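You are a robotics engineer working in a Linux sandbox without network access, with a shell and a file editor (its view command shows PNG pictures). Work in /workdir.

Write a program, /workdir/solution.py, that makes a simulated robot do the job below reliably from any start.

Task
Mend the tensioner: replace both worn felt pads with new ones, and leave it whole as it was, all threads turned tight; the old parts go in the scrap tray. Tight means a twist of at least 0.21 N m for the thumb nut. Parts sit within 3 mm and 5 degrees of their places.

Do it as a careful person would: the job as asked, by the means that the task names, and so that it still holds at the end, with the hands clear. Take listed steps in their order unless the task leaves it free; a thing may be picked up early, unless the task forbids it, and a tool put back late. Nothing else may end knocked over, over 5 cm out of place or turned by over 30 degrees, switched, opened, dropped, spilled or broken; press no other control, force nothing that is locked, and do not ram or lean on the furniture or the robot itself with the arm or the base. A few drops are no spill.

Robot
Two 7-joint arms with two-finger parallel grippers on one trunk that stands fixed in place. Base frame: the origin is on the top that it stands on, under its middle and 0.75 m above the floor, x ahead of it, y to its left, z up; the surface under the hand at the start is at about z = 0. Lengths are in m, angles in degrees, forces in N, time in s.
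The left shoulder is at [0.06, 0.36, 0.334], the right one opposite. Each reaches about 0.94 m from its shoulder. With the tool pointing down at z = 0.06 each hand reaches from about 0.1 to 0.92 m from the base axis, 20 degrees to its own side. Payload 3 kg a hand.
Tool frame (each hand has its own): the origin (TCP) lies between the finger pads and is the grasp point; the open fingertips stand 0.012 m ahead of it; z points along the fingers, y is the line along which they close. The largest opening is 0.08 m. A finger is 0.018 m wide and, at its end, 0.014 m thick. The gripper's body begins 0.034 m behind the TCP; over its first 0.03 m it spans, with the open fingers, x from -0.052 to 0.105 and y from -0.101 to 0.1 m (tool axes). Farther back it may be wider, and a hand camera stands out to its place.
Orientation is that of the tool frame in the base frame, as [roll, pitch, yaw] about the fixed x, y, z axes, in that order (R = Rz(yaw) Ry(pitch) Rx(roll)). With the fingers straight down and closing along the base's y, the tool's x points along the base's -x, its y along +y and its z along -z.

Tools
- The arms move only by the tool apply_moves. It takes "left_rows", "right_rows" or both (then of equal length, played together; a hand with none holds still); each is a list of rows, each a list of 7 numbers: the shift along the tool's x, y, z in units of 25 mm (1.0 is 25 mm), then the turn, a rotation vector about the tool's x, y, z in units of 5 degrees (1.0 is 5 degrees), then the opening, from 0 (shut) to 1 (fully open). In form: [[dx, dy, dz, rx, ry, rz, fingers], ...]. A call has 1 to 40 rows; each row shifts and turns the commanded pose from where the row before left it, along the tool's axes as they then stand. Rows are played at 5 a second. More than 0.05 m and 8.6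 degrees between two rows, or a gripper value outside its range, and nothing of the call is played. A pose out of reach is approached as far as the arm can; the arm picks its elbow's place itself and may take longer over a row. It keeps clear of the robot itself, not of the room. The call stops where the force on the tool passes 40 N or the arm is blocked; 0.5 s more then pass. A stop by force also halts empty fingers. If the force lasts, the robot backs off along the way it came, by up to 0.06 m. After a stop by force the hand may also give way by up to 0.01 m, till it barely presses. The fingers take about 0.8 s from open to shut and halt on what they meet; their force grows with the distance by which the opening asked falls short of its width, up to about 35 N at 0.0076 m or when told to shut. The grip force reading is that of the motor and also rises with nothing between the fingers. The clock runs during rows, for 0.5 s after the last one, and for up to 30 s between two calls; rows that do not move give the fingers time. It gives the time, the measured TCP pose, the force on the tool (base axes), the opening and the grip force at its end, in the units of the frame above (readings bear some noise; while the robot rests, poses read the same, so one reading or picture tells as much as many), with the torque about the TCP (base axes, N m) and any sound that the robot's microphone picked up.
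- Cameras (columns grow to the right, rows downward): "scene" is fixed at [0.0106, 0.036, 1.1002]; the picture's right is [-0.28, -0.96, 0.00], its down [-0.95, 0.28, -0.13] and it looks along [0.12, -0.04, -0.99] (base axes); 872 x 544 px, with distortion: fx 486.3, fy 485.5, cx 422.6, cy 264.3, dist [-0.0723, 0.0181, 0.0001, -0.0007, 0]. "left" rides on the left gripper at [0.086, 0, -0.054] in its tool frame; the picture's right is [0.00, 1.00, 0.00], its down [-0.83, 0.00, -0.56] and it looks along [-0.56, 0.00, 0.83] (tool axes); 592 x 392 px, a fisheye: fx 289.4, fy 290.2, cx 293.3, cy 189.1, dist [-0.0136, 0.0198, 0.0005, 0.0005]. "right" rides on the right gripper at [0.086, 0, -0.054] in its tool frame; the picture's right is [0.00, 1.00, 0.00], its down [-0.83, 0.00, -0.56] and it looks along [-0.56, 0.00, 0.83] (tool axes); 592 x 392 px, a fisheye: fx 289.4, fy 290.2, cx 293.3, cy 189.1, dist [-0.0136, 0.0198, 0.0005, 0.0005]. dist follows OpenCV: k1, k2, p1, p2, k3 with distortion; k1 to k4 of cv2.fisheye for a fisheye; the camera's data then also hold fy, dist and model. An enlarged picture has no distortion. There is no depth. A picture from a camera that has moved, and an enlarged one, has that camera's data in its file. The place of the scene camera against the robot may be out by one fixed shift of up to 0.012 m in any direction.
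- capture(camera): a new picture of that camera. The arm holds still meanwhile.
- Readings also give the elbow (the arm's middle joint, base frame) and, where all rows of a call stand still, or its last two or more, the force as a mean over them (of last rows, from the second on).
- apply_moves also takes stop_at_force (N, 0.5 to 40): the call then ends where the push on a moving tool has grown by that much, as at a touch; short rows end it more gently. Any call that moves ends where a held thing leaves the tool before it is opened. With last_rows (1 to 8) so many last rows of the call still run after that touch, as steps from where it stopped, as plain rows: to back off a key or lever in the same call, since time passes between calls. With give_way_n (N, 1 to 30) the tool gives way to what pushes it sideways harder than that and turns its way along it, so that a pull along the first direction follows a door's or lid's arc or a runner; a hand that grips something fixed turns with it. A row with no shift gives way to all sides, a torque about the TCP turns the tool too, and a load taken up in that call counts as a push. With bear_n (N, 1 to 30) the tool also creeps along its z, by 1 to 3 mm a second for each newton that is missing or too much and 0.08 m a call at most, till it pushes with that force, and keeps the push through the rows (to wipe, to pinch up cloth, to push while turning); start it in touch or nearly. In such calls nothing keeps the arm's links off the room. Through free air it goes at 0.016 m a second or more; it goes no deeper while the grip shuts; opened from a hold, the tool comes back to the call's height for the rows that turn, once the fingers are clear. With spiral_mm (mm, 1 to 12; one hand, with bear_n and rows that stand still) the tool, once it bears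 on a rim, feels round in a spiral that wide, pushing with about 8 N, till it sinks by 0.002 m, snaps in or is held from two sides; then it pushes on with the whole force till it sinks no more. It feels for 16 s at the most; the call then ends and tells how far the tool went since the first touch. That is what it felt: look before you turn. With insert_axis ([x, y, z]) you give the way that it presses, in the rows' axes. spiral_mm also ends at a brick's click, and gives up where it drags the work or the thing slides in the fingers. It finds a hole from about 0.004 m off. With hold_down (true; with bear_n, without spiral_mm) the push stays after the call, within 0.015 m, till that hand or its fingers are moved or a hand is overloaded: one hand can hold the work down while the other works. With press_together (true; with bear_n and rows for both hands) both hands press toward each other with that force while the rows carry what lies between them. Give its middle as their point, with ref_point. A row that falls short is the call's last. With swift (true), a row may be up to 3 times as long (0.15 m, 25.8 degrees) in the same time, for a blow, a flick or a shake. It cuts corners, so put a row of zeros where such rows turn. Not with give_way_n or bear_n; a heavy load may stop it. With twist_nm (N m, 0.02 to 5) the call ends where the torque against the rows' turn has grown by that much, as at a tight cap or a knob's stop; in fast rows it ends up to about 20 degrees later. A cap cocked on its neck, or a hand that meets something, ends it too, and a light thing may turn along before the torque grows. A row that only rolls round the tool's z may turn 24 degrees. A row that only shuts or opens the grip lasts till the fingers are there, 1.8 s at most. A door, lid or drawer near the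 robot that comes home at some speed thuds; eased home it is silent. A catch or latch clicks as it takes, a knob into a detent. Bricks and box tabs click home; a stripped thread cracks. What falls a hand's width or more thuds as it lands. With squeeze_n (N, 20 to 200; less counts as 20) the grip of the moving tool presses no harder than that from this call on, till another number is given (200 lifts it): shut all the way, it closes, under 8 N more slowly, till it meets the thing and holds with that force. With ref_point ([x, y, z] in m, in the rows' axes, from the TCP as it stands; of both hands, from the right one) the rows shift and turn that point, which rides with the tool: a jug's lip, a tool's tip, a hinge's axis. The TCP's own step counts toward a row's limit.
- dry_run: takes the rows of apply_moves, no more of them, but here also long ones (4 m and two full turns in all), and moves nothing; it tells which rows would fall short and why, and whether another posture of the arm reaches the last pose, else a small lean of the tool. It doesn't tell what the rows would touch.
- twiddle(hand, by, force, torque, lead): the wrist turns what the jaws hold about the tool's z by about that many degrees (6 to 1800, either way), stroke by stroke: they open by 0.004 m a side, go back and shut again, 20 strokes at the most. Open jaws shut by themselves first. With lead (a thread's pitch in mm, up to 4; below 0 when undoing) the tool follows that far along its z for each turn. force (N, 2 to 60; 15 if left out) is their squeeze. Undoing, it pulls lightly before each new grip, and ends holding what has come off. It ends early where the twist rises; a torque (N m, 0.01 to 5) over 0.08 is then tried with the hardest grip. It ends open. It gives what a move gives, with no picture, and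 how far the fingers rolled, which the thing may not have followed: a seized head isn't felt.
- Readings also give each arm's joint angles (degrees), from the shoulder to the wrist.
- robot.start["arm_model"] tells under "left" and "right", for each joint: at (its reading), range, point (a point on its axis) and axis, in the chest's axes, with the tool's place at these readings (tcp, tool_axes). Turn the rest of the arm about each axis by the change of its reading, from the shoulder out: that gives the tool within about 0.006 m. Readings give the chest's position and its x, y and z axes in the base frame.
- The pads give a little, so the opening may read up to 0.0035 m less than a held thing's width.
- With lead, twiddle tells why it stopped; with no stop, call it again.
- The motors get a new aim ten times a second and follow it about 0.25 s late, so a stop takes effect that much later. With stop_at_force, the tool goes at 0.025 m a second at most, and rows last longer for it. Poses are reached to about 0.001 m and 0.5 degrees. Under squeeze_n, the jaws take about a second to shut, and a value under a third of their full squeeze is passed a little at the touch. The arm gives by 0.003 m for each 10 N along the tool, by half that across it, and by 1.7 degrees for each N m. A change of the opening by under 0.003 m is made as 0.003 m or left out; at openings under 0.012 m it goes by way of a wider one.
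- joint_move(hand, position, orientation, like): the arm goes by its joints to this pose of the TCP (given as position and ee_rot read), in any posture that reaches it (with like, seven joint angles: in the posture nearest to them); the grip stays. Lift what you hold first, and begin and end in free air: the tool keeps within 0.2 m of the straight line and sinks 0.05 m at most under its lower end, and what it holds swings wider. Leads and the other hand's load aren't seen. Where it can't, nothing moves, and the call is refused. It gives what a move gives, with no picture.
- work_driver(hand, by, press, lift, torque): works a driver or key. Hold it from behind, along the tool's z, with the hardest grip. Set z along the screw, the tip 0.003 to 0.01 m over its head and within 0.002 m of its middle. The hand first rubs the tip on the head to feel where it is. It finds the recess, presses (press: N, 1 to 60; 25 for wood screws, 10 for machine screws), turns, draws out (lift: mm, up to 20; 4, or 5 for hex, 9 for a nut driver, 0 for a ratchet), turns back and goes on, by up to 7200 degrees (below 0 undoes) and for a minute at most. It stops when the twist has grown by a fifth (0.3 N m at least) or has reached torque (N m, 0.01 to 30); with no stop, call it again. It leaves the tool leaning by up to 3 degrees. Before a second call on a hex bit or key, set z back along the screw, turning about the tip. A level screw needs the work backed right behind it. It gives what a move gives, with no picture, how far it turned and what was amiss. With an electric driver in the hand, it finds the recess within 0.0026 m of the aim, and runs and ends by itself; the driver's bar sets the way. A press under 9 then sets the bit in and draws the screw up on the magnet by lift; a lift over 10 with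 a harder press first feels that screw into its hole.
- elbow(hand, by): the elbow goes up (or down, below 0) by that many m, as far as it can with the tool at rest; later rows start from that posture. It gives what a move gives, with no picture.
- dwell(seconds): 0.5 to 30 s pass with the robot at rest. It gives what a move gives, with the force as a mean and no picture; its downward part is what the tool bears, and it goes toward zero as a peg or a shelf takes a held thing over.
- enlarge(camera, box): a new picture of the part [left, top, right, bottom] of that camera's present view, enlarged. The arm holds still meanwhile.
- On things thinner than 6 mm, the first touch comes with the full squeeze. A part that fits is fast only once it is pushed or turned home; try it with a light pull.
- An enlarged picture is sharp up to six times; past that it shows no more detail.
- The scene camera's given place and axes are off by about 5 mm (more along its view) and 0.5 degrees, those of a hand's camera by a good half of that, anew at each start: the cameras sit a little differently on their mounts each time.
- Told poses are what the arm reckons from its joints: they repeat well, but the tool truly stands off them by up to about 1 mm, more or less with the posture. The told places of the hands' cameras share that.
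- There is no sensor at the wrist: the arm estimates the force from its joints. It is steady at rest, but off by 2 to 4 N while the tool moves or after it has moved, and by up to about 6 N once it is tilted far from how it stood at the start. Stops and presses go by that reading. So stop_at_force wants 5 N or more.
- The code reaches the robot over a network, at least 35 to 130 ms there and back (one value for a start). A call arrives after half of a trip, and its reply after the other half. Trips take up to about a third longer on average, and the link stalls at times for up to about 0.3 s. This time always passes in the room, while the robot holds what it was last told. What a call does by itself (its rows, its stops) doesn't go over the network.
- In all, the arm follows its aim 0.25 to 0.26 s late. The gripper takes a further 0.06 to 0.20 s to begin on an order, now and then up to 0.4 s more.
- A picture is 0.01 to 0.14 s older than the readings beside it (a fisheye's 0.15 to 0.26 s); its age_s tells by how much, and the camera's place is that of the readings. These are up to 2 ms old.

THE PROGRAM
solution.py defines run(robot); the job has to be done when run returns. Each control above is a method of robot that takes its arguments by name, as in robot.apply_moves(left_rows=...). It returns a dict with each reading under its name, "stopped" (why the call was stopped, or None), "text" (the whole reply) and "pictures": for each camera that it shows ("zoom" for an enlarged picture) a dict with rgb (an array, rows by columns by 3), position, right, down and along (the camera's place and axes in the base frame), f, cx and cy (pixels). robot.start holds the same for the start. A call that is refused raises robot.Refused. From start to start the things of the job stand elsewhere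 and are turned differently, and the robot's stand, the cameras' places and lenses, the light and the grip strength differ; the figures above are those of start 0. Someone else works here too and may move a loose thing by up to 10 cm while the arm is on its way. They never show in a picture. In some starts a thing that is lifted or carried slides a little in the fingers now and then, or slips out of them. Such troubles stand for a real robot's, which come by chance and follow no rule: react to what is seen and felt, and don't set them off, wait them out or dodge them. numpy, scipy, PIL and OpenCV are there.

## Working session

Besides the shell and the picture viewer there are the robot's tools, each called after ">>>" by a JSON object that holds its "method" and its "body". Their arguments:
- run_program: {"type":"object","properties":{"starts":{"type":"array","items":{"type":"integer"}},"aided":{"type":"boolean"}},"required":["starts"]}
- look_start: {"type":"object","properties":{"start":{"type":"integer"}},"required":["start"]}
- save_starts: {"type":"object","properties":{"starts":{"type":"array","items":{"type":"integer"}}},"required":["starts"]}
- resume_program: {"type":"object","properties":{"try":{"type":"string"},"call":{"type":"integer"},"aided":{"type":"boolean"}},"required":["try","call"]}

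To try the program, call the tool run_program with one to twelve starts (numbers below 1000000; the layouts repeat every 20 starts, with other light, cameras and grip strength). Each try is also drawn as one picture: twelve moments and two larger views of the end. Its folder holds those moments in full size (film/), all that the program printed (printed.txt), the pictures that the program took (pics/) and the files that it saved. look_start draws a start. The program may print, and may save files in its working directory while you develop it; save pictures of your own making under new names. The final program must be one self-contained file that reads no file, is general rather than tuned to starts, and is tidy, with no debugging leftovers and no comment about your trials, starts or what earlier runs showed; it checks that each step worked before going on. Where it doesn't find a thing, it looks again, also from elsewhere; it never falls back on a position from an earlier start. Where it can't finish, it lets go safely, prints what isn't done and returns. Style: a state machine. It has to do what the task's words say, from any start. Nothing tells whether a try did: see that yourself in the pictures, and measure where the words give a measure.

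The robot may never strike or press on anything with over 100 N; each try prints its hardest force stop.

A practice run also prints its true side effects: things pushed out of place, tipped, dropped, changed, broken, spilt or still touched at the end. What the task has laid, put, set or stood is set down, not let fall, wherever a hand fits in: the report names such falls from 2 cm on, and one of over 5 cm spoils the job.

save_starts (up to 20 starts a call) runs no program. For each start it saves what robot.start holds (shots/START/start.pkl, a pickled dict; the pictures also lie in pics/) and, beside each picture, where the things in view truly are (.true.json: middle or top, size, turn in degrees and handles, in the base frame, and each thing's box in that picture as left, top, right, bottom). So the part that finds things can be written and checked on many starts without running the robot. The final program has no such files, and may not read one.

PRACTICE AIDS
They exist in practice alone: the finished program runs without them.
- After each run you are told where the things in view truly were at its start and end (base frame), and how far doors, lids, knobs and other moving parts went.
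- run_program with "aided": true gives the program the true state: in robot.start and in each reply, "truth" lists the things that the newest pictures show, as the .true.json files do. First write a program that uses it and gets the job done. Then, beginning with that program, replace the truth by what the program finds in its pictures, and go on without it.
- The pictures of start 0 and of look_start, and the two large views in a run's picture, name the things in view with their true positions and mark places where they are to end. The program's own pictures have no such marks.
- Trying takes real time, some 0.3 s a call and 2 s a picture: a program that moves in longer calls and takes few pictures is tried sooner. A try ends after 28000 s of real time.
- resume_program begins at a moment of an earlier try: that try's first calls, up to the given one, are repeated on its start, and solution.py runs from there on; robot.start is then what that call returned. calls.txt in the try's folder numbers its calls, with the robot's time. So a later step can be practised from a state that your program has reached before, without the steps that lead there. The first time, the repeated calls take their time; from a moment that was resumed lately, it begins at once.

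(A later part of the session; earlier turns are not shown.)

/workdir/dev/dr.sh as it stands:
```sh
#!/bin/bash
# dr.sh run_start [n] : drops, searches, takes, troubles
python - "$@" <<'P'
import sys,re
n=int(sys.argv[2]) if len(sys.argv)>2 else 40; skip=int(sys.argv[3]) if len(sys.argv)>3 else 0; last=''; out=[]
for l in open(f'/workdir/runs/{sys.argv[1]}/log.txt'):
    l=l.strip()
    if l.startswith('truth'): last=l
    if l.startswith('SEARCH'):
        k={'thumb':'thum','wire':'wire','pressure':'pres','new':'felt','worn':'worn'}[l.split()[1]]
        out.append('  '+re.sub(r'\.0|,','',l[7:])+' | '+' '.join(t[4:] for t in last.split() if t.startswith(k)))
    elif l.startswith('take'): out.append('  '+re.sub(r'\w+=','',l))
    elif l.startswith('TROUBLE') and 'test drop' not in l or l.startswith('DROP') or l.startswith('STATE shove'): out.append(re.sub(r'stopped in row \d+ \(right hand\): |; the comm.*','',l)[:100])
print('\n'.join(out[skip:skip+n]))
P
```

```bash
cd /workdir/dev; cat src/40_bench.py src/45_plan.py
```

```text
# ---------------------------------------------------------------------------------------------
# Room on the bench
# ---------------------------------------------------------------------------------------------

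TALL = 0.28
PALM_CLEARANCE, FINGER_CLEARANCE = 0.006, 0.001
NO_LOAD = np.zeros((0, 3))
PALM = np.vstack([lattice(np.linspace(-0.027, 0.027, 5), np.linspace(-0.102, 0.102, 19), [-0.035]),
                  lattice([-0.034, 0.034], np.linspace(-0.104, 0.104, 9), [-0.06, -0.1]),
                  lattice(np.linspace(0.07, 0.105, 4), np.linspace(-0.03, 0.03, 5), [-0.041]),
                  lattice([0.05, 0.12], [-0.03, 0, 0.03], [-0.075]),
                  lattice([-0.04, -0.052], [-0.02, 0, 0.02], [-0.044, -0.062, -0.082]),
                  *[arc(0, -back, 0.065, 0, 360, 12)[0] for back in (0.12, 0.17, 0.22, 0.29)]])


def finger_points(opening):
    """Points on the skin of the fingers, in the tool frame."""
    tip = lattice([-0.009, 0, 0.009], opening / 2 + np.array([0, 0.007, 0.014]), [FINGERTIP])
    link = lattice([-0.01, 0.01], [opening / 2], [0]) + np.array([[[0, 0.02, -0.008]], [[0, 0.032, -0.02]]])
    finger = np.vstack([tip, *link])
    return np.vstack([finger, finger * [1, -1, 1]])


def footprint(kind, grown=0.0):
    """Points over the bottom of a rectangle round a part, in the part's frame."""
    xs, ys = (np.linspace(-half, half, int(half / 0.005) + 2)
              for half in (kind.length / 2 + grown, kind.width / 2 + grown))
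    return lattice(xs, ys, [-kind.height])


def skin(kind):
    """Points over a part's surface, in its own frame."""
    if kind is NUT:
        rings = (0, 0.015), (NUT.boss - NUT.height, 0.015), (-NUT.height, 0.008)
        return np.vstack([arc(0, z, radius, 0, 360, 16)[0] for z, radius in rings])
    return np.vstack([footprint(kind), footprint(kind) + kind.height * UP])


@dataclass(frozen=True, eq=False)
class Box:
    """Something that stands on the bench, given by the middle of its top and its extent; a disc if it has no width."""
    pose: Frame
    length: float
    width: float = 0.0
    loose: bool = False

    def covers(self, points, margin=0.0):
        local = np.abs(self.pose.inverse().apply(points))
        if not self.width:
            return np.hypot(local[..., 0], local[..., 1]) < self.length / 2 + margin
        return (local[..., 0] < self.length / 2 + margin) & (local[..., 1] < self.width / 2 + margin)


LEFT_COLUMN = Box(Frame.level(0.02, 0.36, TALL), 0.22, 0.13)
LEFT_FOOT = [Box(Frame.level(-0.015, 0.36, 0.02), 0.15, 0.185), Box(Frame.level(0.06, 0.36, 0.02, 45), 0.125, 0.125)]


def box_of(part):
    frame = Frame.level(*part.middle[:2], 0, part.bearing)
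    points = (frame.inverse() @ part.pose).apply(skin(part.kind))
    return Box(frame.at_height(points[:, 2].max()), *2 * np.abs(points[:, :2]).max(0), loose=True)


def boxes_at(pose, sizes):
    return [Box((pose @ Frame.level(x, y, 0)).at_height(top), *extent) for x, y, top, *extent in sizes]


def tensioner_boxes(site, stack=MENDED_STACK, with_nuts=(True, True)):
    """Base, its tabs, spool and pin, pedestal, the parts of the stack, and the studs or their nuts."""
    sizes = [(0, 0.0485, BASE_TOP, 0.140, 0.177), (0, 0, 0.008, 0.186, 0.030),
             (0.003, 0.094, 0.056, 0.068), (0.003, 0.094, 0.062, 0.010), (0, 0, PEDESTAL_TOP, 0.090, 0.030)]
    for kind in stack:
        sizes.append((0, 0, sizes[-1][2] + kind.height, kind.length, kind.width))
    for x, with_nut in zip((STUD_OFFSET, -STUD_OFFSET), with_nuts):
        sizes.append((x, 0, NUT_TOP + 0.004, NUT.width) if with_nut else (x, 0, STUD_TOP, 0.008))
    return boxes_at(site, sizes)


def tray_boxes(tray):
    """Floor and walls."""
    x, y = (TRAY.length - TRAY_WALL) / 2, (TRAY.width - TRAY_WALL) / 2
    return boxes_at(tray, [(0, 0, TRAY_FLOOR, TRAY.length, TRAY.width),
                           *[(side * x, 0, TRAY.height, TRAY_WALL, TRAY.width) for side in (-1, 1)],
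                           *[(0, side * y, TRAY.height, TRAY.length, TRAY_WALL) for side in (-1, 1)]])


class Bench:
    """How tall things on the bench can be at most: space through which the mat was seen is free."""
    CELL = 0.005

    def __init__(self):
        self.grid = ground_grid(0.0, self.CELL)
        self.heights = np.full(self.grid.shape[:2], TALL, np.float32)

    def add(self, view):
        bare = bare_mat(view)
        for z in (0.0, 0.02, 0.04, 0.055, 0.07, 0.09, 0.11, 0.14, 0.18, 0.23):
            pixels, told = plan_pixels(view, self.grid + z * UP)
            free = cv2.erode(told * cv2.remap(bare, np.float32(pixels), None, cv2.INTER_NEAREST), np.ones((3, 3)))
            self.heights[(free > 0) & (self.heights > z)] = z

    def clear(self, box):
        """Forget a low thing that has been taken away."""
        self.heights[box.covers(self.grid, 0.02) & (self.heights < 0.06)] = 0

    def lies_open(self, kind, pose):
        """Whether there is room round a part, as there is not round a picture of one."""
        rim = footprint(kind, 0.018)
        rim = rim[~Box(Frame.level(0, 0, 0), kind.length, kind.width).covers(rim, 0.012)]
        return np.mean(self.heights[self.cells(pose.apply(rim))] < 0.06) > 0.5

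    def cells(self, points):
        index = np.rint((points[..., :2] - self.grid[0, 0, :2]) / self.CELL).astype(int)
        return tuple(np.moveaxis(np.clip(index, 0, np.array(self.heights.shape) - 1), -1, 0))


class Room:
    """The free space over a bench on which these boxes stand; ignored ones are about to be moved."""

    def __init__(self, bench, boxes, ignored=()):
        self.bench, self.boxes, self.clearance = bench, boxes, PALM_CLEARANCE
        heights = bench.heights.copy()
        for box in [*boxes, *ignored]:
            heights[box.covers(bench.grid, 0.018)] = 0
        by_robot = LEFT_COLUMN.covers(bench.grid, 0.07) | (bench.grid[..., 0] < -0.02)
        heights[by_robot] = 0       # the arm keeps clear of the robot by itself
        for box in (*LEFT_FOOT, LEFT_COLUMN):
            heights[box.covers(bench.grid)] = box.pose.p[2]
        heights = cv2.morphologyEx(heights, cv2.MORPH_OPEN, np.ones((3, 3)))
        self.heights = cv2.dilate(heights, np.ones((3, 3)))

    def without_loose(self):
        room = copy(self)
        room.boxes = [box for box in self.boxes if not box.loose]
        return room

    def snug(self):
        """The same with hardly any safety margin, for where the hand goes by feel."""
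        room = copy(self)
        room.heights, room.clearance = cv2.erode(self.heights, np.ones((5, 5))), 0.002
        return room

    def has(self, points, margin=0.004):
        if (points[:, 2] < self.heights[self.bench.cells(points)]).any():
            return False
        for box in self.boxes:
            low = points[points[:, 2] < box.pose.p[2]]
            if len(low) and box.covers(low, margin).any():
                return False
        return True

    def takes(self, stance, load=NO_LOAD, opening=None):
        """Whether the hand fits in here, together with the points of its load."""
        tool, fingers = stance.frame, finger_points(stance.opening if opening is None else opening)
        return (self.has(tool.apply(PALM) - self.clearance * UP)
                and self.has(tool.apply(fingers) - FINGER_CLEARANCE * UP, 0.002)
                and self.has(tool.apply(load) + 0.004 * UP))

    def is_solid(self, points):
        """Which points lie within a box or something tall."""
        solid = self.heights[self.bench.cells(points)] > 0.1
        for box in self.boxes:
            solid |= box.covers(points) & (points[..., 2] < box.pose.p[2] - 0.001)
        return solid

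    def gaps_under(self, points):
        """How far points lie over the mat or the top of a box; below 0 if they are a little sunk into it."""
        gaps = points[..., 2]
        for box in self.boxes:
            over, margin = points[..., 2] - box.pose.p[2], -0.004
            if box.loose:       # it may have been knocked aside
                over = np.abs(over)
            elif box.length < 0.012:    # a part may hang on a stud at any height
                over, margin = np.maximum(0, over), 0.003
            gaps = np.where(box.covers(points, margin) & (over > -0.01), np.minimum(gaps, over), gaps)
        return gaps

    def openness(self, height):
        """For each cell, the distance to the nearest thing that is taller than this."""
        free = self.heights < height
        for box in self.boxes:
            free &= ~box.covers(self.bench.grid) | (box.pose.p[2] < height)
        return cv2.distanceTransform(np.uint8(free), cv2.DIST_L2, 5) * self.bench.CELL


# ---------------------------------------------------------------------------------------------
# Choosing grasps, places and ways
# ---------------------------------------------------------------------------------------------

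TRAVEL = 0.12       # TCP height for carrying parts about
HIGH = 0.31         # TCP height from which the hand clears all on the bench
NEAR = 0.035        # the last of a descent goes by feel
LEAST_PITCH = -25


def plain_hold(kind):
    """The frame of a part in the tool frame when it is held squarely by its middle."""
    return Frame(kind.grip_height * UP, turn('x', 180))


def pinch(kind):
    """Felt is only pinched, since it binds on the studs when squeezed hard."""
    return kind.width - 0.0018


@dataclass(frozen=True)
class Grasp:
    """A way to take hold of a part: off its middle, askew to it, with the hand leant."""
    along: float = 0.0
    skew: float = 0.0
    pitch: float = 0.0
    flip: float = 0.0
    depth: float = 0.0      # lower than on a part that lies flat
    play: float = 0.016     # between the open fingers and the part

    def offset(self, part, heading):
        """From the part's middle to the point between the fingers."""
        slope = np.radians(part.slope(part.bearing + self.flip))
        return self.along * (np.cos(slope) * direction(heading) + np.sin(slope) * UP)

    def stance(self, part):
        kind, bearing = part.kind, part.bearing + self.flip
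        skew, pitch = np.radians([abs(self.skew), abs(self.pitch)])
        dip = FINGERTIP * (np.cos(pitch) - 1) + 0.009 * np.sin(pitch)
        rise = kind.grip_height - kind.middle[2] + dip - self.depth
        point = part.middle + self.offset(part, bearing) + rise * UP
        opening = kind.width / np.cos(skew) + 0.018 * np.tan(skew) + self.play
        return Stance(point, wrap(bearing + self.skew, natural_heading(point)), self.pitch, 0.0, opening)

    def hold(self, part):
        """The part's frame in the tool frame once the fingers have shut and squared it."""
        stance, bearing = self.stance(part), part.bearing + self.flip
        shift = self.offset(part, bearing) - self.offset(part, stance.heading) * np.cos(np.radians(self.skew / 1.5))
        return stance.frame.inverse() @ Part.lying(part.kind, part.middle + shift, stance.heading,
                                                   part.slope(bearing)).pose

    def bites(self, kind):
        """Whether the fingers can close on both long sides of a part."""
        skew = np.radians(abs(self.skew))
        spread = (kind.width / 2 + 0.009 * np.sin(skew)) * np.tan(skew) + 0.009 * np.cos(skew)
        return kind is NUT or abs(self.along) + spread < kind.length / 2 + 0.001

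    def awkwardness(self, part):
        set_down, at_last = righted(part.kind, part.slope(part.bearing + self.flip) - self.pitch)
        depth = abs(self.depth - (0 if part.is_level else 0.005))
        cocked = abs(np.sin(np.radians(self.flip)) * wrap(part.tilt, 0, 180))
        off_middle = 8 * abs(self.along) / part.kind.length
        return (off_middle + abs(self.skew) / 12 + abs(self.pitch) / 8 + self.flip / 400 + cocked / 4
                + depth / 0.002 + (0.016 - self.play) / 0.004 + abs(at_last) / 2 + abs(wrap(set_down - at_last)) / 7)


def righted(kind, lean):
    """The slope at which to set down a part that slopes by lean in an upright hand, and that at which it will rest.

    The hand cannot lean far enough to right a nut that is upside down, but it can stand it on its rim.
    """
    aims = ((0, 62, 30), (90, 16, 50), (-90, 16, 50), (180, 25, 30)) if kind is NUT else ((0, 90, 30),)
    for aim, slack, most_pitch in aims:
        slope = wrap(lean + np.clip(wrap(aim - lean), LEAST_PITCH, most_pitch))
        if abs(wrap(slope - aim)) <= slack:
            return slope, aim
    return lean, 180


def grasps(part):
    """All ways to take a part that lies loose, the plainest first."""
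    if part.kind is NUT:
        alongs, skews, flips = (0, 0.005, -0.005), [0], range(0, 360, 15)
        if 25 < part.tilt < 155:
            skews, flips = (0, 12, -12), (0, 180)
    else:
        alongs, skews = (0, 0.012, -0.012, 0.024, -0.024, 0.035, -0.035), (0, 15, -15, 30, -30, 45, -45)
        flips = () if part.is_on_edge else (0, 180)
    depths, plays = ([0], [0.016]) if part.lies_on_mat else ((0.005, 0.002, 0, -0.002, -0.004), (0.016, 0.008))
    options = product(alongs, skews, (0, 10, -10, 19, -19, LEAST_PITCH, 30, 40), flips, depths, plays)
    biting = [grasp for grasp in starmap(Grasp, options) if grasp.bites(part.kind)]
    return sorted(biting, key=lambda grasp: grasp.awkwardness(part))


def shoves(part, room):
    """For each free shift of a part, the strokes of the shut fingers that bring it about; the most helpful first."""
    body = part.pose.apply(skin(part.kind)) + 0.003 * UP
    openness = np.minimum(0.04, room.openness(0.005)) + np.minimum(0.15, room.openness(0.1))
    fixed, options, top = room.without_loose(), [], box_of(part).pose.p[2]
    for far, face, slant in product((0.07, 0.035), (0, 90, 180, 270), (0, 25, -25)):
        way = direction(part.bearing + face + slant)
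        if all(fixed.has(body + near * way, -0.003) for near in np.arange(far, 0.015, -0.015)):
            gain = (openness[room.bench.cells(body + far * way)] - openness[room.bench.cells(body)]).mean()
            if part.is_on_edge and face % 180 and far < 0.05:   # it topples when pushed at its top
                options.append((gain + 1, pushes(part, far * way, face, [top + 0.005])))
            if part.kind is NUT or face % 180 or not slant:     # a bar that is pushed by its end runs straight
                options.append((gain, pushes(part, far * way, face, (0.016, min(0.028, top + 0.008)))))
            if part.kind.soft and part.is_level and far > 0.05:
                options.append((gain / 2, drags(part, far * way)))
    return [strokes for _, strokes in sorted(options, key=lambda option: -option[0])]


def pushes(part, shift, face, heights):
    """Strokes, as (start, end), that push a part from behind, along its bearing turned by face.

    It is pushed with the fingers shut, or else with one of the open fingers.
    """
    box, ahead = box_of(part), direction(part.bearing + face)
    behind = part.middle - ahead * ((box.width if face % 180 else box.length) / 2 + 0.02)
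    asides = (0, 0.008, -0.008) if part.kind is NUT else (0, 0.03, -0.03) if face % 180 else (0,)
    swings = (0, 90, 180, 270, 45, 135, 225, 315)
    for finger, pitch, z, aside, swing in product((0, 1, -1), (0, -20, 20, -10), heights, asides, swings):
        heading = wrap(part.bearing + face + swing, natural_heading(behind))
        point = behind + aside * np.cross(UP, ahead) + finger * 0.047 * direction(heading + 90)
        start = Stance(point, heading, pitch, 0.0, abs(finger) * WIDE_OPEN).at_height(z)
        tips = start.frame.apply(finger_points(start.opening))
        if not box.covers(tips[tips[:, 2] < box.pose.p[2]]).any():
            yield start, start.shifted(shift + 0.008 * ahead)


def drags(part, shift):
    """Strokes that slide felt by its top."""
    for pitch, along, swing in product((0, -20, 20), (0, 0.025, -0.025), range(-135, 136, 15)):
        point = part.pose.apply([along, 0, FINGERTIP + 0.002])
        start = Stance(point, natural_heading(point) + swing, pitch, 0.0, 0.0)
        yield start, start.shifted(shift)


def parking_places(kind, yaws, grasp, site, room, others):
    """Poses on the bare mat from which a part is easily taken again with a grasp.

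    The best lie near the tensioner, but in the open and away from the other loose parts.
    """
    spots = lattice(np.arange(0.12, 0.6, 0.015), np.arange(-0.45, 0.4, 0.015), [kind.height])
    spots = spots[[0.34 < apart(spot, SHOULDER) < 0.68 for spot in spots]]
    cost = np.linalg.norm(spots - site.p, axis=1)
    for height, wish, weight in ((0.1, 0.17, 2.5), (0.005, 0.08, 1.5)):
        cost -= weight * np.minimum(wish, room.openness(height)[room.bench.cells(spots)])
    for part in others:
        wish = 0.16 if part.kind is NEW_PAD else 0.08
        cost += 2 * np.maximum(0, wish - np.linalg.norm(spots - part.pose.p, axis=1))
    for elbow_room, spot, yaw in product((0.03, 0.01), spots[np.argsort(cost)], yaws):
        pose = Frame.level(*spot, yaw)
        again = grasp.stance(Part(kind, pose))
        nearby = (again.shifted(0.4 * elbow_room * direction(way)) for way in (0, 90, 180, 270))
        if (may_reach(again) and may_reach(hover_over(again))
                and room.has(pose.apply(footprint(kind, elbow_room)) + 0.001 * UP) and all(map(room.takes, nearby))):
            yield pose


def tray_places(tray, floors):
    """Poses in the tray for a pad, each with the height of what it will rest on; the plainest first.

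    The tray may stand too near the shoulder for an upright hand, so the pad may also be tipped.
    """
    def awkwardness(option):
        floor, _, across, along, roll, pitch, _ = option
        return floor, abs(roll) + 1.6 * abs(pitch) - 400 * abs(across) + 200 * abs(along)

    options = product(floors, (0, 90), (0.023, -0.023, 0.012, -0.012, 0), (0, 0.012, -0.012),
                      (0, 8, -8, 14, -14, 20, -20), (0, 10, -10, 20, -20, 30), (0, 180))
    for floor, yaw, across, along, roll, pitch, flip in sorted(options, key=awkwardness):
        pose = tray.facing(-90) @ Frame.level(0, 0, 0, yaw) @ Frame.level(along, across, 0, flip)
        yield pose @ Frame(np.zeros(3), turn('xy', [roll, -pitch])), floor


def low_ways(here, goal, hub):
    """Ways to a stance: straight, round a corner, or by way of the tensioner, which is the hub.

    The hand rather does not turn over the tensioner, where whatever slips out would hit an edge.
    """
    inner, outer = sorted((here.p, goal.p), key=lambda point: apart(point, hub))
    corners = [np.array([a[0], b[1], max(TRAVEL, min(a[2], b[2]))]) for a, b in ((inner, outer), (outer, inner))]
    if apart(inner, hub) < 0.06 < apart(outer, hub):
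        yield [replace(here, p=outer), replace(goal, p=outer), goal]
    yield [goal]
    for via in (*corners, hub):
        yield [replace(here, p=via), replace(goal, p=via), goal]
        yield [Stance(via, goal.heading, opening=goal.opening), goal]
        yield [Stance(via, here.heading, opening=goal.opening), goal]


def high_ways(here, goal, hub):
    """Ways up and over everything on the bench."""
    up, over = here.at_height(max(HIGH, here.p[2])), goal.at_height(max(HIGH, goal.p[2]))
    yield [up, over, goal]
    yield [up, Stance(hub, -90, opening=goal.opening).at_height(HIGH), over, goal]


def lookouts(spot, heading):
    """Stances with a heading from which the hand's camera sees a spot, the best first."""
    for aside, z in ((0, 0.15), (0, 0.22), (0.06, 0.15), (0.06, 0.22), (0.11, 0.22), (0.11, HIGH)):
        for way in range(0, 360, 60 if aside else 360):
            shift = (0.03 + 0.3 * aside) * direction(heading) + aside * direction(way)
            yield Stance(np.array([*spot[:2], z]) + shift, heading)


def hover_over(goal):
    """Where the hand waits above a stance: straight up at first, then back along its lean."""
    near, axis = goal.raised(NEAR), goal.frame.R[:, 2]
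    return near.shifted(axis * max(0.0, TRAVEL - near.p[2]) / axis[2])
```

```bash
cd /workdir/dev; cat src/27_locate.py src/30_arm.py
```

```text
# ---------------------------------------------------------------------------------------------
# Seeing a part that has fallen, however it lies
# ---------------------------------------------------------------------------------------------

def wire_frame(kind):
    """Points and tangents along all of a part's edges, and the normals of the two faces at each."""
    edges = []
    if kind is NUT:
        circles = [(0, -0.0004, 0.015, 1, 20), (0, 0.0004 + NUT.boss - NUT.height, 0.015, -1, 20), (0, 0, 0.0042, 1, 8),
                   (0, -NUT.height, 0.008, -1, 12), (0, -NUT.height, 0.0046, -1, 8)]
    else:
        circles = [(x, z, HOLE_RADIUS, face, 6)
                   for x in (-STUD_OFFSET, STUD_OFFSET) for z, face in ((0, 1), (-kind.height, -1))]
        half, axes = kind.size / 2, np.eye(3)
        for (axis, count), one, other in product(((0, 9), (1, 4), (2, 1)), (-1, 1), (-1, 1)):
            one, other = one * axes[axis - 1], other * axes[axis - 2]
            edges += [((along * axes[axis] + one + other - UP) * half, axes[axis], one, other)
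                      for along in np.linspace(-1, 1, 2 * count + 1)[1::2]]
    for x, z, radius, face, count in circles:
        edges += [(point, tangent, face * UP, np.cross(tangent, UP) if radius > 0.01 else face * UP)
                  for point, tangent in zip(*arc(x, z, radius, 0, 360, count))]
    return np.float32(edges).transpose(1, 0, 2)


def flesh(kind):
    """Points spread through a part's body."""
    if kind is NUT:
        return np.vstack([arc(0, z, 0.011, 0, 360, 6)[0] for z in (-0.002, -0.009)])
    half = np.array([kind.length / 2 - 0.004, kind.width / 2 - 0.004, 0.0])
    return lattice(np.linspace(-1, 1, 6), (-1, 1), [0]) * half + kind.middle


def edge_maps(view):
    """For each of eight directions, how clear an edge runs that way through each pixel."""
    red, green, blue = np.log(view.rgb + 12).transpose(2, 0, 1)
    shades = np.stack([green, 1.5 * (red - green), blue - green], -1)
    du, dv = (cv2.Sobel(shades, -1, *order) / 8 for order in ((1, 0), (0, 1)))
    doubled = ((du + 1j * dv) ** 2).sum(-1)
    size, across = np.sqrt(np.abs(doubled)), np.angle(doubled) / 2
    v, u = np.indices(size.shape, np.float32)
    beside = [cv2.remap(size, u + side * np.cos(across), v + side * np.sin(across), cv2.INTER_LINEAR)
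              for side in (-1, 1)]
    worth = (size >= np.maximum(*beside)) * size ** 2 / (size ** 2 + 0.03 ** 2)
    return np.stack([worth * np.sin(across - k * np.pi / 8) ** 8 for k in range(8)], -1).astype(np.float32)


class Search:
    """Finds the pose of a part near a spot from several pictures, by breeding ever better guesses."""
    CELL, RADIUS, TOP = 0.003, 0.15, 0.12
    SURE = 0.45

    def __init__(self, views, kind, spot, room):
        self.views, self.kind, self.room, self.random = views, kind, room, np.random.default_rng(0)
        self.edges = [edge_maps(view) for view in views]
        xs, ys = (np.arange(middle - self.RADIUS, middle + self.RADIUS, self.CELL) for middle in spot[:2])
        self.cells = lattice(xs, ys, np.arange(self.CELL / 2, self.TOP, self.CELL)).reshape(len(xs), len(ys), -1, 3)
        votes = np.zeros(self.cells.shape[:3])
        for view in views:
            red, blue, told = plan_view(view, self.cells)
            votes += told * (1.0 * has_colour(kind.colour, red, blue) - 1.5 * has_colour('mat', red, blue))
        votes[room.is_solid(self.cells)] = 0
        self.filled = np.pad(np.clip(votes / max(2, len(views) - 1), 0, 1), 1)

    def colour_score(self, places, turns):
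        points = flesh(self.kind)
        if self.kind is PLATE:      # only the face that is uppermost has its colour; the others mirror the mat
            up = turns[:, None, 2]
            uppermost = (np.abs(up) == np.abs(up[..., 1:]).max(-1, keepdims=True))
            points = np.where(uppermost, PLATE.middle + np.sign(up) * PLATE.size / 2, points)
        points = points @ turns.transpose(0, 2, 1) + places[:, None]
        index = np.rint((points - self.cells[0, 0, 0]) / self.CELL).astype(int) + 1
        return self.filled[tuple(np.clip(index, 0, np.array(self.filled.shape) - 1).transpose(2, 0, 1))].mean(1)

    def footing_score(self, places, turns, slack):
        """Less than 1 for guesses that float, and much less for those that sink into what is under them."""
        gaps = self.room.gaps_under(skin(self.kind) @ turns.transpose(0, 2, 1) + places[:, None]).min(1)
        floating = np.interp(gaps - slack, (0.001, 0.002, 0.012, 0.03), (1, 0.85, 0.85, 0.6))
        return floating * np.exp(-(np.minimum(0, gaps + slack) / 0.003) ** 2)

    def edge_score(self, places, turns, maps):
        """How well the edges that show of each guess lie on those of the better pictures."""
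        points, tangents, one, other = wire_frame(self.kind)[:, None] @ np.float32(turns).transpose(0, 2, 1)
        points, scores = points + np.float32(places)[:, None], []
        if self.kind is PLATE:
            one, other = (normals * (normals[..., 2:] > 0.6) for normals in (one, other))
        for view, edges in zip(self.views, maps):
            sight = np.float32(view.camera.p) - points
            sight /= np.linalg.norm(sight, axis=-1, keepdims=True)
            seen = np.maximum((sight * one).sum(-1), (sight * other).sum(-1)) > 0.15
            pixels = view.project(points)
            along = view.project(points + 0.001 * tangents) - pixels
            way = np.rint(np.arctan2(along[..., 1], along[..., 0]) * 8 / np.pi).astype(int) % 8
            inside = view.shows(pixels)
            u, v = (np.rint(pixels).astype(int) * inside[..., None]).transpose(2, 0, 1)
            scores.append((edges[v, u, way] * inside * seen).sum(1) / (seen.sum(1) + 1))
        return np.sort(scores, axis=0)[-3:].mean(0)

    def first_guesses(self, count):
        """Poses round the cells that have the part's colour: level, upside down, or anyhow."""
        weights = self.filled[1:-1, 1:-1, 1:-1].ravel() ** 4 + 1e-12
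        middles = self.cells.reshape(-1, 3)[self.random.choice(len(weights), count, p=weights / weights.sum())]
        angles = self.random.uniform(-180, 180, (count, 3))
        angles[:, :2] *= [1, 0.3] * self.random.choice([0, 0.2, 1], (count, 1))
        angles[:, 0] += self.random.choice([0, 90, 180], count, p=[0.4, 0.2, 0.4])
        turns = turn('xyz', angles)
        return middles + self.random.normal(0, self.CELL / 2, (count, 3)) - turns @ self.kind.middle, turns

    def run(self):
        """The best pose, and how sure it is. Guesses that lie face up, on edge and face down breed apart."""
        places, turns = self.first_guesses(300_000)
        best = np.argsort(-self.colour_score(places, turns) + self.random.uniform(0, 0.2, len(places)))[:15_000]
        places, turns, middle = places[best], turns[best], self.kind.middle
        for blur, parents in ((4, 200), (3, 100), (2.5, 50), (2, 30), (1.5, 15), (1.2, 8), (1, 4), (1, 2)):
            maps = [np.minimum(1, cv2.GaussianBlur(edges, (0, 0), blur) * 2.5 * blur) for edges in self.edges]
            scores = self.edge_score(places, turns, maps) * (0.5 + 0.5 * self.colour_score(places, turns))
            scores *= self.footing_score(places, turns, 0.0008 * blur)
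            order = np.argsort(-scores)
            pose, sureness = Frame(places[order[0]], turns[order[0]]), float(scores[order[0]])
            faces = np.digitize(turns[order, 2, 2], (-0.7, 0.7))
            order = np.resize(np.concatenate([order[faces == face][:parents] for face in range(3)]), 3600)
            noise = self.random.normal(0, 1, (len(order), 6)) * self.random.uniform(0, 0.0007 * blur, (len(order), 1))
            noise[:3 * parents] = 0
            middles = places[order] + turns[order] @ middle + noise[:, :3]
            swing = 2 * noise[:, 3:] / [self.kind.width, self.kind.length, self.kind.length]
            turns = turns[order] @ Rotation.from_rotvec(swing).as_matrix()
            places = middles - turns @ middle
        return pose, sureness


def at_rest(kind, pose):
    """The part in a pose that was found, made level and laid on the mat if it nearly is."""
    part = Part(kind, pose)
    if kind is not NUT and part.tilt > 90:      # bars are alike on both faces
        part = part.turned_over
    slope = wrap(0, part.tilt, 180)
    if abs(part.tilt - slope) > (12 if kind is NUT else 3.5):
        return part
    part = Part.lying(kind, part.middle, -90 if kind is NUT else part.bearing, slope)
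    return Part(kind, part.pose.at_height(kind.height)) if abs(part.pose.p[2] - kind.height) < 0.003 else part



def resembles(views, part):
    """Whether the pictures agree that a part is of its kind. Pads differ only by the groove."""
    kind, verdicts = part.kind, []
    if part.lies_on_mat and not any(is_there(view, kind, snap_level(view, kind, part.pose, 0.003)) for view in views):
        return False
    for view, pose in product(views, (part.pose, part.turned_over.pose)):
        eye = pose.inverse().apply(view.camera.p)
        if kind.soft and eye[2] > 0.4 * np.linalg.norm(eye) and view.shows(view.project(pose.apply(skin(kind)))).all():
            verdicts.append(is_grooved(top_colours(view, kind, pose)) == kind.grooved)
    return np.mean(verdicts or [True]) >= 0.5


def make_out(views, kind, spot, room):
    """The likeliest part of a kind near a spot, and whether it is sure. Other things like it are passed over."""
    for _ in range(3):
        pose, sureness = Search(views, kind, spot, room).run()
        part = replace(at_rest(kind, pose), located=True)
        if sureness < Search.SURE or resembles(views, part):
            return part, sureness >= Search.SURE
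        room = Room(room.bench, [*room.boxes, box_of(part)])
    return part, False

# ---------------------------------------------------------------------------------------------
# Moving
# ---------------------------------------------------------------------------------------------

SHOULDER = np.array([0.06, -0.36, 0.334])
WRIST_OFFSET = 0.088    # from the tool's axis to the end of the forearm
WIDE_OPEN = 0.08
FINGERTIP = 0.012       # ahead of the TCP


class Trouble(Exception):
    """A step did not go as it should."""


@dataclass(frozen=True, eq=False)
class Stance:
    """How the hand stands: pointing down with the tool's x along heading, leant by pitch and roll.

    The heading is not wrapped, so that it also tells how far the wrist is wound.
    """
    p: np.ndarray
    heading: float
    pitch: float = 0.0
    roll: float = 0.0
    opening: float = WIDE_OPEN

    @staticmethod
    def of(frame, opening, near):
        roll, pitch, yaw = Rotation.from_matrix(frame.R).as_euler('xyz', degrees=True)
        return Stance(frame.p, wrap(yaw, near), -pitch, wrap(roll - 180), opening)

    @property
    def angles(self):
        return np.array([self.heading, self.pitch, self.roll])

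    @property
    def frame(self):
        return Frame(self.p, turn('xyz', [180 + self.roll, -self.pitch, self.heading]))

    @property
    def wrist(self):
        return self.frame.apply([0, 0, -0.207])

    def at_height(self, z):
        return replace(self, p=np.array([self.p[0], self.p[1], z]))

    def shifted(self, shift):
        return replace(self, p=self.p + shift)

    def raised(self, rise):
        return self.shifted(rise * UP)

    def is_among(self, others):
        return any(apart(self.p, other.p) < 0.05 and np.abs(self.angles - other.angles).sum() < 5 for other in others)

    def toward(self, goal, share):
        angles = self.angles + share * (goal.angles - self.angles)
        return Stance(self.p + share * (goal.p - self.p), *angles, goal.opening)


def steps(start, path, shift, swing):
    """The stances on the way from start through those of a path, no farther apart than given."""
    for goal in path:
        count = max(np.linalg.norm(goal.p - start.p) / shift, np.abs(goal.angles - start.angles).sum() / swing)
        count = max(1, int(np.ceil(count - 1e-6)))
        yield from (start.toward(goal, (k + 1) / count) for k in range(count))
        start = goal


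def natural_heading(point):
    """The middle of the wrist's range for work at a point."""
    return np.degrees(np.arctan2(point[1] - SHOULDER[1], point[0] - SHOULDER[0])) - 135


def may_reach(stance, winding=140):
    """A quick test that keeps the wrist off the wall and the elbow from folding up, where the arm would jam."""
    wrist = stance.wrist
    wound = stance.heading - natural_heading(wrist)
    if wrist[2] < 0.17 and wound > 55:      # a low wrist does not clear the bench when it points outward
        return False
    x, y, z = (wrist - SHOULDER) @ stance.frame.R
    span = np.hypot(np.hypot(x, y) - WRIST_OFFSET, z)
    return max(stance.p[0], wrist[0]) < BENCH[1] - 0.14 and 0.215 < span < 0.725 and abs(wound) < winding


class Arm:
    """One arm. It keeps track of the commanded stance, from which all rows count."""

    def __init__(self, robot, side):
        self.robot, self.side, self.reading = robot, side, robot.start
        self.stance = Stance.of(self.frame, self.read('opening'), -180)
        self.balks = []     # stances that it did not get to

    def read(self, name):
        return self.reading[f'{self.side}_{name}']

    @property
    def frame(self):
        return Frame(np.array(self.read('position')), turn('xyz', self.read('ee_rot')))

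    @property
    def height(self):
        return self.read('position')[2]

    def rows(self, stances):
        rows = []
        for before, after in zip([self.stance, *stances], stances):
            change = before.frame.inverse() @ after.frame
            spin = Rotation.from_matrix(change.R).as_rotvec(degrees=True)
            rows.append(np.round([*change.p / 0.025, *spin / 5, min(1.0, after.opening / WIDE_OPEN)], 6).tolist())
        return {f'{self.side}_rows': rows}

    def hitch(self, path):
        """What would keep the arm from going through the stances of a path, or None."""
        rows = self.rows(list(steps(self.stance, path, 0.08, 30))[:40])
        return self.robot.dry_run(**rows).get(f'{self.side} hand would fall short')

    def play(self, path, shift=0.04, swing=8.0, **options):
        """Go through the stances of a path. Returns why the arm stopped early, or None.

        It goes on a few times after falling short, or after a slip that leaves the part in the fingers.
        """
        ahead, retries = list(steps(self.stance, path, shift, swing)), 3
        while ahead:
            stances, ahead, opening = ahead[:40], ahead[40:], self.read('opening')
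            self.reading = self.robot.apply_moves(**self.rows(stances), **options)
            stop = self.reading['stopped']
            misses = [stance.frame.inverse() @ self.frame for stance in stances]
            pressed = 'bear_n' in options
            if not (stop or pressed) and np.linalg.norm(misses[-1].p) < 0.008 and misses[-1].angle < 4:
                self.stance = stances[-1]
                continue
            row = int(np.argmin([np.linalg.norm(miss.p) + miss.angle / 300 for miss in misses]))
            self.stance = Stance.of(self.frame, stances[row].opening, stances[row].heading)
            still_holds = self.read('finger_force') > 2 and abs(self.read('opening') - opening) < 0.002
            if pressed or not retries or stop and not ('left the tool' in stop and still_holds):
                return stop if stop or pressed else 'the arm fell short'
            ahead, retries = list(steps(self.stance, stances[row:] + ahead, shift, swing)), retries - 1
        return None

    def move(self, *path, **options):
        if stop := self.play(path, **options):
            self.fail(stop, path[-1])

    def fail(self, stop, goal):
        if 'left the tool' not in stop:
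            self.balks.append(goal)
        raise Trouble(stop)

    def ease(self):
        """While the arm is jammed against itself so that it cannot rise, level the hand, unwind it and reach out."""
        for attempt in range(18):
            here, natural = self.stance, natural_heading(self.stance.p)
            if self.hitch([here.raised(0.03)]) is None:
                break
            option = (replace(here, pitch=0.6 * here.pitch, roll=0.6 * here.roll),
                      replace(here, heading=here.heading + np.clip(natural - here.heading, -15, 15)),
                      here.shifted(0.01 * direction(natural + 135)))[attempt % 3]
            if self.hitch([option]) is None:
                self.play([option], stop_at_force=10)

    def settle(self, goal):
        """Go to a stance and take out what the reading shows it to be off."""
        self.move(goal)
        for _ in range(4):
            error = goal.frame.inverse() @ self.frame
            if np.linalg.norm(error.p) < 0.0009 and error.angle < 0.8:
                break
            self.stance = goal.toward(Stance.of(self.frame, goal.opening, goal.heading), 0.65)
            self.move(goal)

    def feel(self, z, force=6.0, shift=0.003, slack=0.006):
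        """Go straight up or down to a height. Returns False if the tool met something first.

        The force reading jumps now and then, so a touch more than slack short of that height
        counts only if it comes again.
        """
        start, touched = self.stance, np.inf
        while stop := self.play([start.at_height(z)], shift, stop_at_force=force):
            if 'the force on the tool' not in stop:
                self.fail(stop, start.at_height(z))
            self.stance = start.at_height(self.height)
            if abs(self.height - z) < slack or abs(self.height - touched) < 0.002:
                return False
            touched = self.height
        return True

    def feel_round(self, force, radius_mm):
        """Press down and circle until what the hand holds sinks."""
        self.play([self.stance] * 3, bear_n=force, spiral_mm=radius_mm)

    def fingers(self, opening):
        self.play([replace(self.stance, opening=opening)])

    def rest(self):
        self.play([self.stance])
```

```bash
cd /workdir/dev; cat dq.sh; cat t_s1.py; ./dq.sh 047_start709 60 | cut -c1-170 | head -70
```

```text
#!/bin/bash
# dq.sh run_start [n] [skip] : like dr.sh but compact, repeats merged
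/workdir/dev/dr.sh $1 9999 | grep -v "take .* tilt 0 Grasp(0.0\|take .* tilt 0 Grasp(0, 0, 0, 0" | sed -E 's/\[([0-9]+) [0-9 ]*\] sure/#\1/; s/ held None.*//; s/STATE //; s/TROUBLE /T /; s/ \| .*\[28[6-8],[-0-9]*,(33|43|52|60)\][^ ]*$//' | awk '{k=$0; gsub(/[0-9]+/,"",k); if (k==p) n++; else {if (n) print "   x" n+1; n=0; print}; p=k} END {if (n) print "   x" n+1}' | cut -c1-120 | tail -n +$((${3:-0}+1)) | head -${2:-30}
# t_s1.py run firstview : redo one search
exec(open('/workdir/dev/ov.py').read().split("if __name__")[0])
d='/workdir/runs/'+sys.argv[1]; S=load(d); s=[s for s in S['searches'] if s['ns'][0]==int(sys.argv[2])][0]
b=Bench(); room=Room(b,[]); room.boxes=[Box(Frame(p,R),l,w) for p,R,l,w in s['boxes']]; room.heights=np.float32(s['heights'])
vs=[view(d,n,S) for n in s['ns']]; kind=KINDS[s['kind']]
for seed in range(3):
    se=Search(vs,kind,s['spot'],room); se.random=np.random.default_rng(seed); pose,sure=se.run(); p=Part(kind,pose); print(sure,p.middle.round(3),p.tilt,p.bearing)
if len(sys.argv)>3:
    x,y,z,h,sl=map(float,sys.argv[3:]); p=Part.lying(kind,np.array([x,y,z]),h,sl).pose
    maps=[np.minimum(1, cv2.GaussianBlur(e, (0, 0), 3) * 2.5 * 3) for e in se.edges]
    print(se.colour_score(p.p[None],p.R[None]), se.edge_score(p.p[None],p.R[None],maps), se.footing_score(p.p[None],p.R[None],.001), [top_colours(v,kind,p)[10].round() for v in vs])
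DROP thumb nut 83 far -55 side 80
  thumb nut #94 0.59 [340 109 13] tilt 53 bearing 89 | [287,62,72]/-90.0/0 [341,109,13]/172.0/54
  take thumb nut tilt 53 Grasp(0, 0, 30, 180, 0.005, 0.008)
DROP thumb nut 177 far -46 side 81
  thumb nut #188 0.58 [331 110 13] tilt 51 bearing 90 | [287,62,72]/-90.0/0 [332,110,13]/172.0/51
  take thumb nut tilt 51 Grasp(0, 0, 30, 180, -0.002, 0.016)
DROP wire guard 280 far -74 side -89
  wire guard #291 0.62 [363 -57 14] tilt 170 bearing -87 | [363,-57,13]/-86.0/10
  take wire guard tilt 10 Grasp(0, 0, 0, 0, 0.005, 0.016)
DROP pressure plate 338 far -78 side -58
  pressure plate #349 0.32 [464 72 18] tilt 88 bearing 100 | [403,-176,18]/105.0/90
  pressure plate #369 0.43 [358 208 7] tilt 171 bearing -9 | [403,-176,18]/105.0/90
T search 385 the pressure plate is not near where it was
DROP worn pad 405 far -52 side 88
  worn pad #416 0.68 [339 120 14] tilt 170 bearing -97 | [288,30,33]/-90.0/0 [339,120,13]/-97.0/11
  take worn pad tilt 10 Grasp(0, 0, 0, 0, 0.002, 0.016)
DROP new pad 469 far -63 side 47
  new pad #480 0.69 [342 88 17] tilt 177 bearing 72 | [358,208,5]/172.0/0 [342,88,17]/-109.0/0
  take new pad tilt 0 Grasp(0, 0, 10, 180, 0, 0.016)
shove call 606 t873
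  pressure plate #610 0.42 [307 33 31] tilt 98 bearing -90 | [403,-176,18]/105.0/90
  pressure plate #630 0.44 [305 30 30] tilt 89 bearing 90 | [403,-176,18]/105.0/90
shove call 646 t916
   x3
  pressure plate #659 0.44 [-61 13 42] tilt 58 bearing 145 | [403,-176,18]/105.0/90
  pressure plate #690 0.41 [-80 -1 25] tilt 72 bearing 1 | [403,-176,18]/105.0/90
  pressure plate #755 0.29 [527 193 57] tilt 114 bearing -135 | [403,-176,18]/105.0/90
  pressure plate #776 0.38 [527 170 42] tilt 91 bearing 13 | 
T search 792 the pressure plate is not near where it was
shove call 797 t1062
  pressure plate #801 0.46 [485 101 23] tilt 99 bearing 94 | [403,-176,18]/105.0/90
shove call 817 t1077
T shove 817 the hand cannot get at the pressure plate
shove call 822 t1092
T shove 822 the hand cannot get at the pressure plate
shove call 827 t1096
T shove 827 the hand cannot get at the pressure plate
shove call 832 t1100
T shove 832 the hand cannot get at the pressure plate
shove call 837 t1104
T shove 837 the hand cannot get at the pressure plate
shove call 842 t1108
T shove 842 the hand cannot get at the pressure plate
shove call 847 t1112
T shove 847 the hand cannot get at the pressure plate
shove call 852 t1116
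T shove 852 the hand cannot get at the pressure plate
shove call 857 t1120
T shove 857 the hand cannot get at the pressure plate
shove call 862 t1124
T shove 862 the hand cannot get at the pressure plate
shove call 867 t1128
T shove 867 the hand cannot get at the pressure plate
shove call 872 t1132
T shove 872 the hand cannot get at the pressure plate
shove call 877 t1135
T shove 877 the hand cannot get at the pressure plate
shove call 882 t1139
T shove 882 the hand cannot get at the pressure plate
shove call 887 t1143
```

```bash
cd /workdir/dev; cat dbg.py; cat juggle.py
```

```text
# ======================= development only =======================
import os as _os, time as _time, pickle as _pickle, traceback as _tb
_LOG = open('log.txt', 'w')
def _log(*a): print(*a, file=_LOG, flush=True)
def _f(fr): return '(%s|%s)' % (' '.join('%.1f' % v for v in fr.p * 1000), ' '.join('%.1f' % v for v in Rotation.from_matrix(fr.R).as_euler('xyz', degrees=True)))
class _Proxy:
    def __init__(s, r): s.r = r; s.start = r.start; s.Refused = r.Refused; s.n = 0; s.t = 0; s.dry = 0; s.truth = None; s.pic = 0
    def __getattr__(s, name):
        def call(**kw):
            s.n += 1
            out = getattr(s.r, name)(**kw)
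            if name == 'dry_run':
                s.dry += 1; m = out.get('right hand would fall short')
                if m: _log('   dry', s.n, m[m.index('('):][:90])
            elif name == 'capture':
                s.truth = out.get('truth'); s.pic = s.n
                if s.truth: _log('   truth', s.n, ' '.join('%s%s/%s/%s' % (t['name'].split()[0][:4], [round(v * 1000) for v in t.get('centre', t.get('top'))], t['yaw'], t.get('tilt', 0)) for t in s.truth if t['name'] not in ('leaflet', 'stock carton')).replace(', ', ','))
            else:
                s.t = out['t']
                extra = [l for l in out['text'].split('\n') if not l.startswith(('left', 'right', 'chest', 't:', 'head', 'stopped', 'stops so'))]
                _log('   %d t%.1f' % (s.n, s.t), {k: (len(v) if k.endswith('rows') else v) for k, v in kw.items() if k in ('right_rows', 'stop_at_force', 'bear_n', 'twist_nm')}, [round(v * 1000, 1) for v in out['right_position']], out['right_ee_rot'], 'F', out['right_contact_force'], 'Mz', out['right_moment'][2], 'op', out['right_opening'], out['right_finger_force'], 'J', [round(a) for a in out['right_joint angles']], (out['stopped'] or '')[30:90], extra or '')
            return out
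        return call
_P = None
_look = Job.look
def look(self):
    v = _look(self); v.n = _P.pic; v.tool = self.arm.frame
    return v
Job.look = look
_support = support
_SEEN = []
def support(view, kind, pose, uprights=()):
    s = _support(view, kind, pose, uprights)
    c = top_colours(view, kind, pose); r, _, b = np.median(c / c[:, 1:2], axis=0); g = c[:, 1]
    _log('  see', view.n, kind.name, _f(pose), 'sup %.2f r%.2f b%.2f g%.0f groove%.2f' % (s, r, b, np.median(g), g[6:15].min() / min(np.median(g[:6]), np.median(g[15:]))))
    _SEEN.append(dict(n=view.n, kind=kind.name, w=kind.width, p=pose.p, R=pose.R, up=list(uprights), s=s, state=_P.state, tool=(view.tool.p, view.tool.R), truth=_P.truth if view.n == _P.pic else None))
    return s
_check = Job.measure_hold
def measure_hold(self):
    r = _check(self); _log('  hold', r, self.held.name, _f(plain_hold(self.held).inverse() @ self.hold)); return r
Job.measure_hold = measure_hold
_srun = Search.run
def _search_run(self):
    pose, sure = _srun(self); part = Part(self.kind, pose)
    _log('  SEARCH', self.kind.name, [v.n for v in self.views], 'sure %.2f' % sure, (pose.apply([0, 0, -self.kind.height / 2]) * 1000).round().tolist(), 'tilt %.0f bearing %.0f' % (part.tilt, part.bearing))
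    _SEARCHES.append(dict(ns=[v.n for v in self.views], kind=self.kind.name, p=pose.p, R=pose.R, sure=sure, spot=self.cells[len(self.cells) // 2, len(self.cells) // 2, 0], boxes=[(b.pose.p, b.pose.R, b.length, b.width) for b in _ROOM[0].boxes], heights=_ROOM[0].heights.astype(np.float16), truth=_P.truth))
    return pose, sure
Search.run = _search_run
_SEARCHES, _ROOM = [], [None]
_sinit = Search.__init__
def _search_init(self, views, kind, spot, room):
    _ROOM[0] = room; _sinit(self, views, kind, spot, room)
Search.__init__ = _search_init
_take = Job.take
def take(self, part, grasp):
    _log('  take', part.kind.name, 'tilt %.0f' % part.tilt, grasp); return _take(self, part, grasp)
Job.take = take
def print(*a, _p=print, **k):
    if k.get('file') or not str(a[0]).startswith('Trouble'): _p(*a, **k)
def _wrap_state(name):
    f = getattr(Job, name)
    def g(self):
        _P.state = name; c0 = _time.process_time()
        _log('STATE', name, 'call', _P.n, 't%.0f' % _P.t, 'held', self.held and self.held.name, [k.name.split()[0] for k in self.stack], self.nuts, self.half_turns, 'loose', [(p.kind.name, (p.pose.p[:2] * 1000).round().tolist()) for p in self.loose], 'dry', _P.dry, 'cpu%.0f' % c0)
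        if name == 'decide':
            _pickle.dump({k: v for k, v in self.__dict__.items() if k in ('mount', 'mat')} | dict(searches=_SEARCHES, seen=_SEEN, heights=self.bench.heights), open('state.pkl', 'wb'))
        try: return f(self)
        except (Trouble, self.robot.Refused) as e:
            _log('TROUBLE', name, _P.n, str(e)[:200]); raise
    g.__name__ = name
    setattr(Job, name, g)
for _n in STATES: _wrap_state(_n)
def run(robot):
    global _P
    _P = _Proxy(robot); _P.state = ''
    job = _P.job = Job(_P)
    try: job.run()
    except Exception:
        _log(_tb.format_exc()); print(_tb.format_exc()[-400:])
    _pickle.dump(dict(mount=job.mount, mat=job.mat, searches=_SEARCHES, seen=_SEEN, heights=job.bench.heights), open('state.pkl', 'wb'))
    _log('END t%.0f calls %d dry %d' % (_P.t, _P.n, _P.dry))

# test mode: drop parts on purpose near the tensioner and let the program recover them
PATIENCE, MOST_STEPS = (10, 80) if STOP else (20, 200)
_decide = Job.decide
_DROPS = dict(DROPS)
def decide(self):
    if not hasattr(self, 'rng'): self.rng = np.random.default_rng(int(abs(self.robot.start['right_position'][0]) * 1e4) + SEED)
    todo = [k for k in (NUT, GUARD, PLATE, WORN_PAD, NEW_PAD) if _DROPS.get(k.name)]
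    if self.held in todo and self.holds_squarely() and not getattr(self, 'falling', False):
        _DROPS[self.held.name] -= 1; kind = self.held
        far = self.rng.uniform(0.004, 0.062); side = self.rng.choice([-1, 1]) * 0.032 * (kind is NUT) + self.rng.normal(0, 0.008)
        if self.rng.random() < 0.5: far, side = -self.rng.uniform(0.01, 0.09), self.rng.uniform(-0.09, 0.09)
        p = self.site.at_height(TRAVEL).p + [-far, side, 0]
        self.rise(); self.go(Stance(p, -90 + self.rng.normal(0, 8), opening=self.arm.stance.opening))
        _log('DROP', kind.name, _P.n, 'far %.0f side %.0f' % (far * 1000, side * 1000)); self.falling = True
        op = self.arm.stance.opening; self.arm.fingers(kind.width + 0.02); self.arm.fingers(op)
        raise Trouble('test drop')
    if self.held is None and self.astray is None and all(p.lies_on_mat for p in self.loose):
        self.falling = False
        if not todo and STOP: return None
        for part in self.loose:
            if part.kind in todo and part.kind is not NEW_PAD or part.kind is NEW_PAD and todo == [NEW_PAD]:
                self.force_kind = part.kind; return self.fetch
    self.force_kind = None
    return _decide(self)
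decide.__name__ = 'decide'
Job.decide = decide
_wanted = Job.wanted.fget
Job.wanted = property(lambda self: getattr(self, 'force_kind', None) or _wanted(self))
```

```bash
cd /workdir/dev; ./dq.sh 047_start713 24 | cut -c1-150; grep -n "located" src/*.py | cut -c1-150
```

```text
DROP thumb nut 83 far 31 side 50
  thumb nut #94 0.68 [190 126 9] tilt 5 bearing -4 | [287,112,72]/-90.0/0 [191,126,8]/167.0/0
  take thumb nut tilt 0 Grasp(0, 0, 0, 255, 0, 0.016)
T fetch 122 the fingers did not shut on the thumb nut
  thumb nut #131 0.67 [139 141 9] tilt 5 bearing 4 | [287,112,72]/-90.0/0 [139,142,8]/163.0/0
DROP thumb nut 164 far -30 side -53
  thumb nut #175 0.74 [383 -12 9] tilt 3 bearing 80 | [287,112,72]/-90.0/0 [383,-11,8]/-82.0/0
  take thumb nut tilt 0 Grasp(0, 0, -10, 0, 0, 0.016)
DROP thumb nut 231 far 17 side -27
  thumb nut #242 0.67 [162 84 9] tilt 178 bearing 110 | [287,112,72]/-90.0/0 [162,84,8]/-66.0/180
   x2
  take thumb nut tilt 180 Grasp(0, 0, 0, 75, -0.002, 0.016)
  thumb nut #297 0.59 [316 -76 8] tilt 177 bearing 154 | [287,112,72]/-90.0/0 [316,-76,8]/116.0/180
  take thumb nut tilt 180 Grasp(0, 0, -25, 255, -0.002, 0.016)
  thumb nut #339 0.57 [402 -369 15] tilt 90 bearing -91 | [287,112,72]/-90.0/0 [403,-369,15]/-1.0/90
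  take thumb nut tilt 90 Grasp(0, 0, -25, 0, 0.005, 0.016)
  thumb nut #375 0.65 [331 -68 8] tilt 6 bearing -162 | [287,112,72]/-90.0/0 [330,-67,8]/-41.0/0
DROP wire guard 450 far -52 side 3
  wire guard #461 0.64 [331 82 35] tilt 90 bearing -68 | [331,82,34]/-68.0/90
shove call 477 t697
T shove 477 the hand cannot get at the wire guard
shove call 482 t710
T shove 482 the hand cannot get at the wire guard
shove call 487 t713
src/10_parts.py:115:    located: bool = False       # by a search from all sides
src/27_locate.py:159:        part = replace(at_rest(kind, pose), located=True)
src/50_job.py:202:            seen = self.sight(part) or part.located
src/50_job.py:349:        part = noted if noted.located else self.locate(noted)
```

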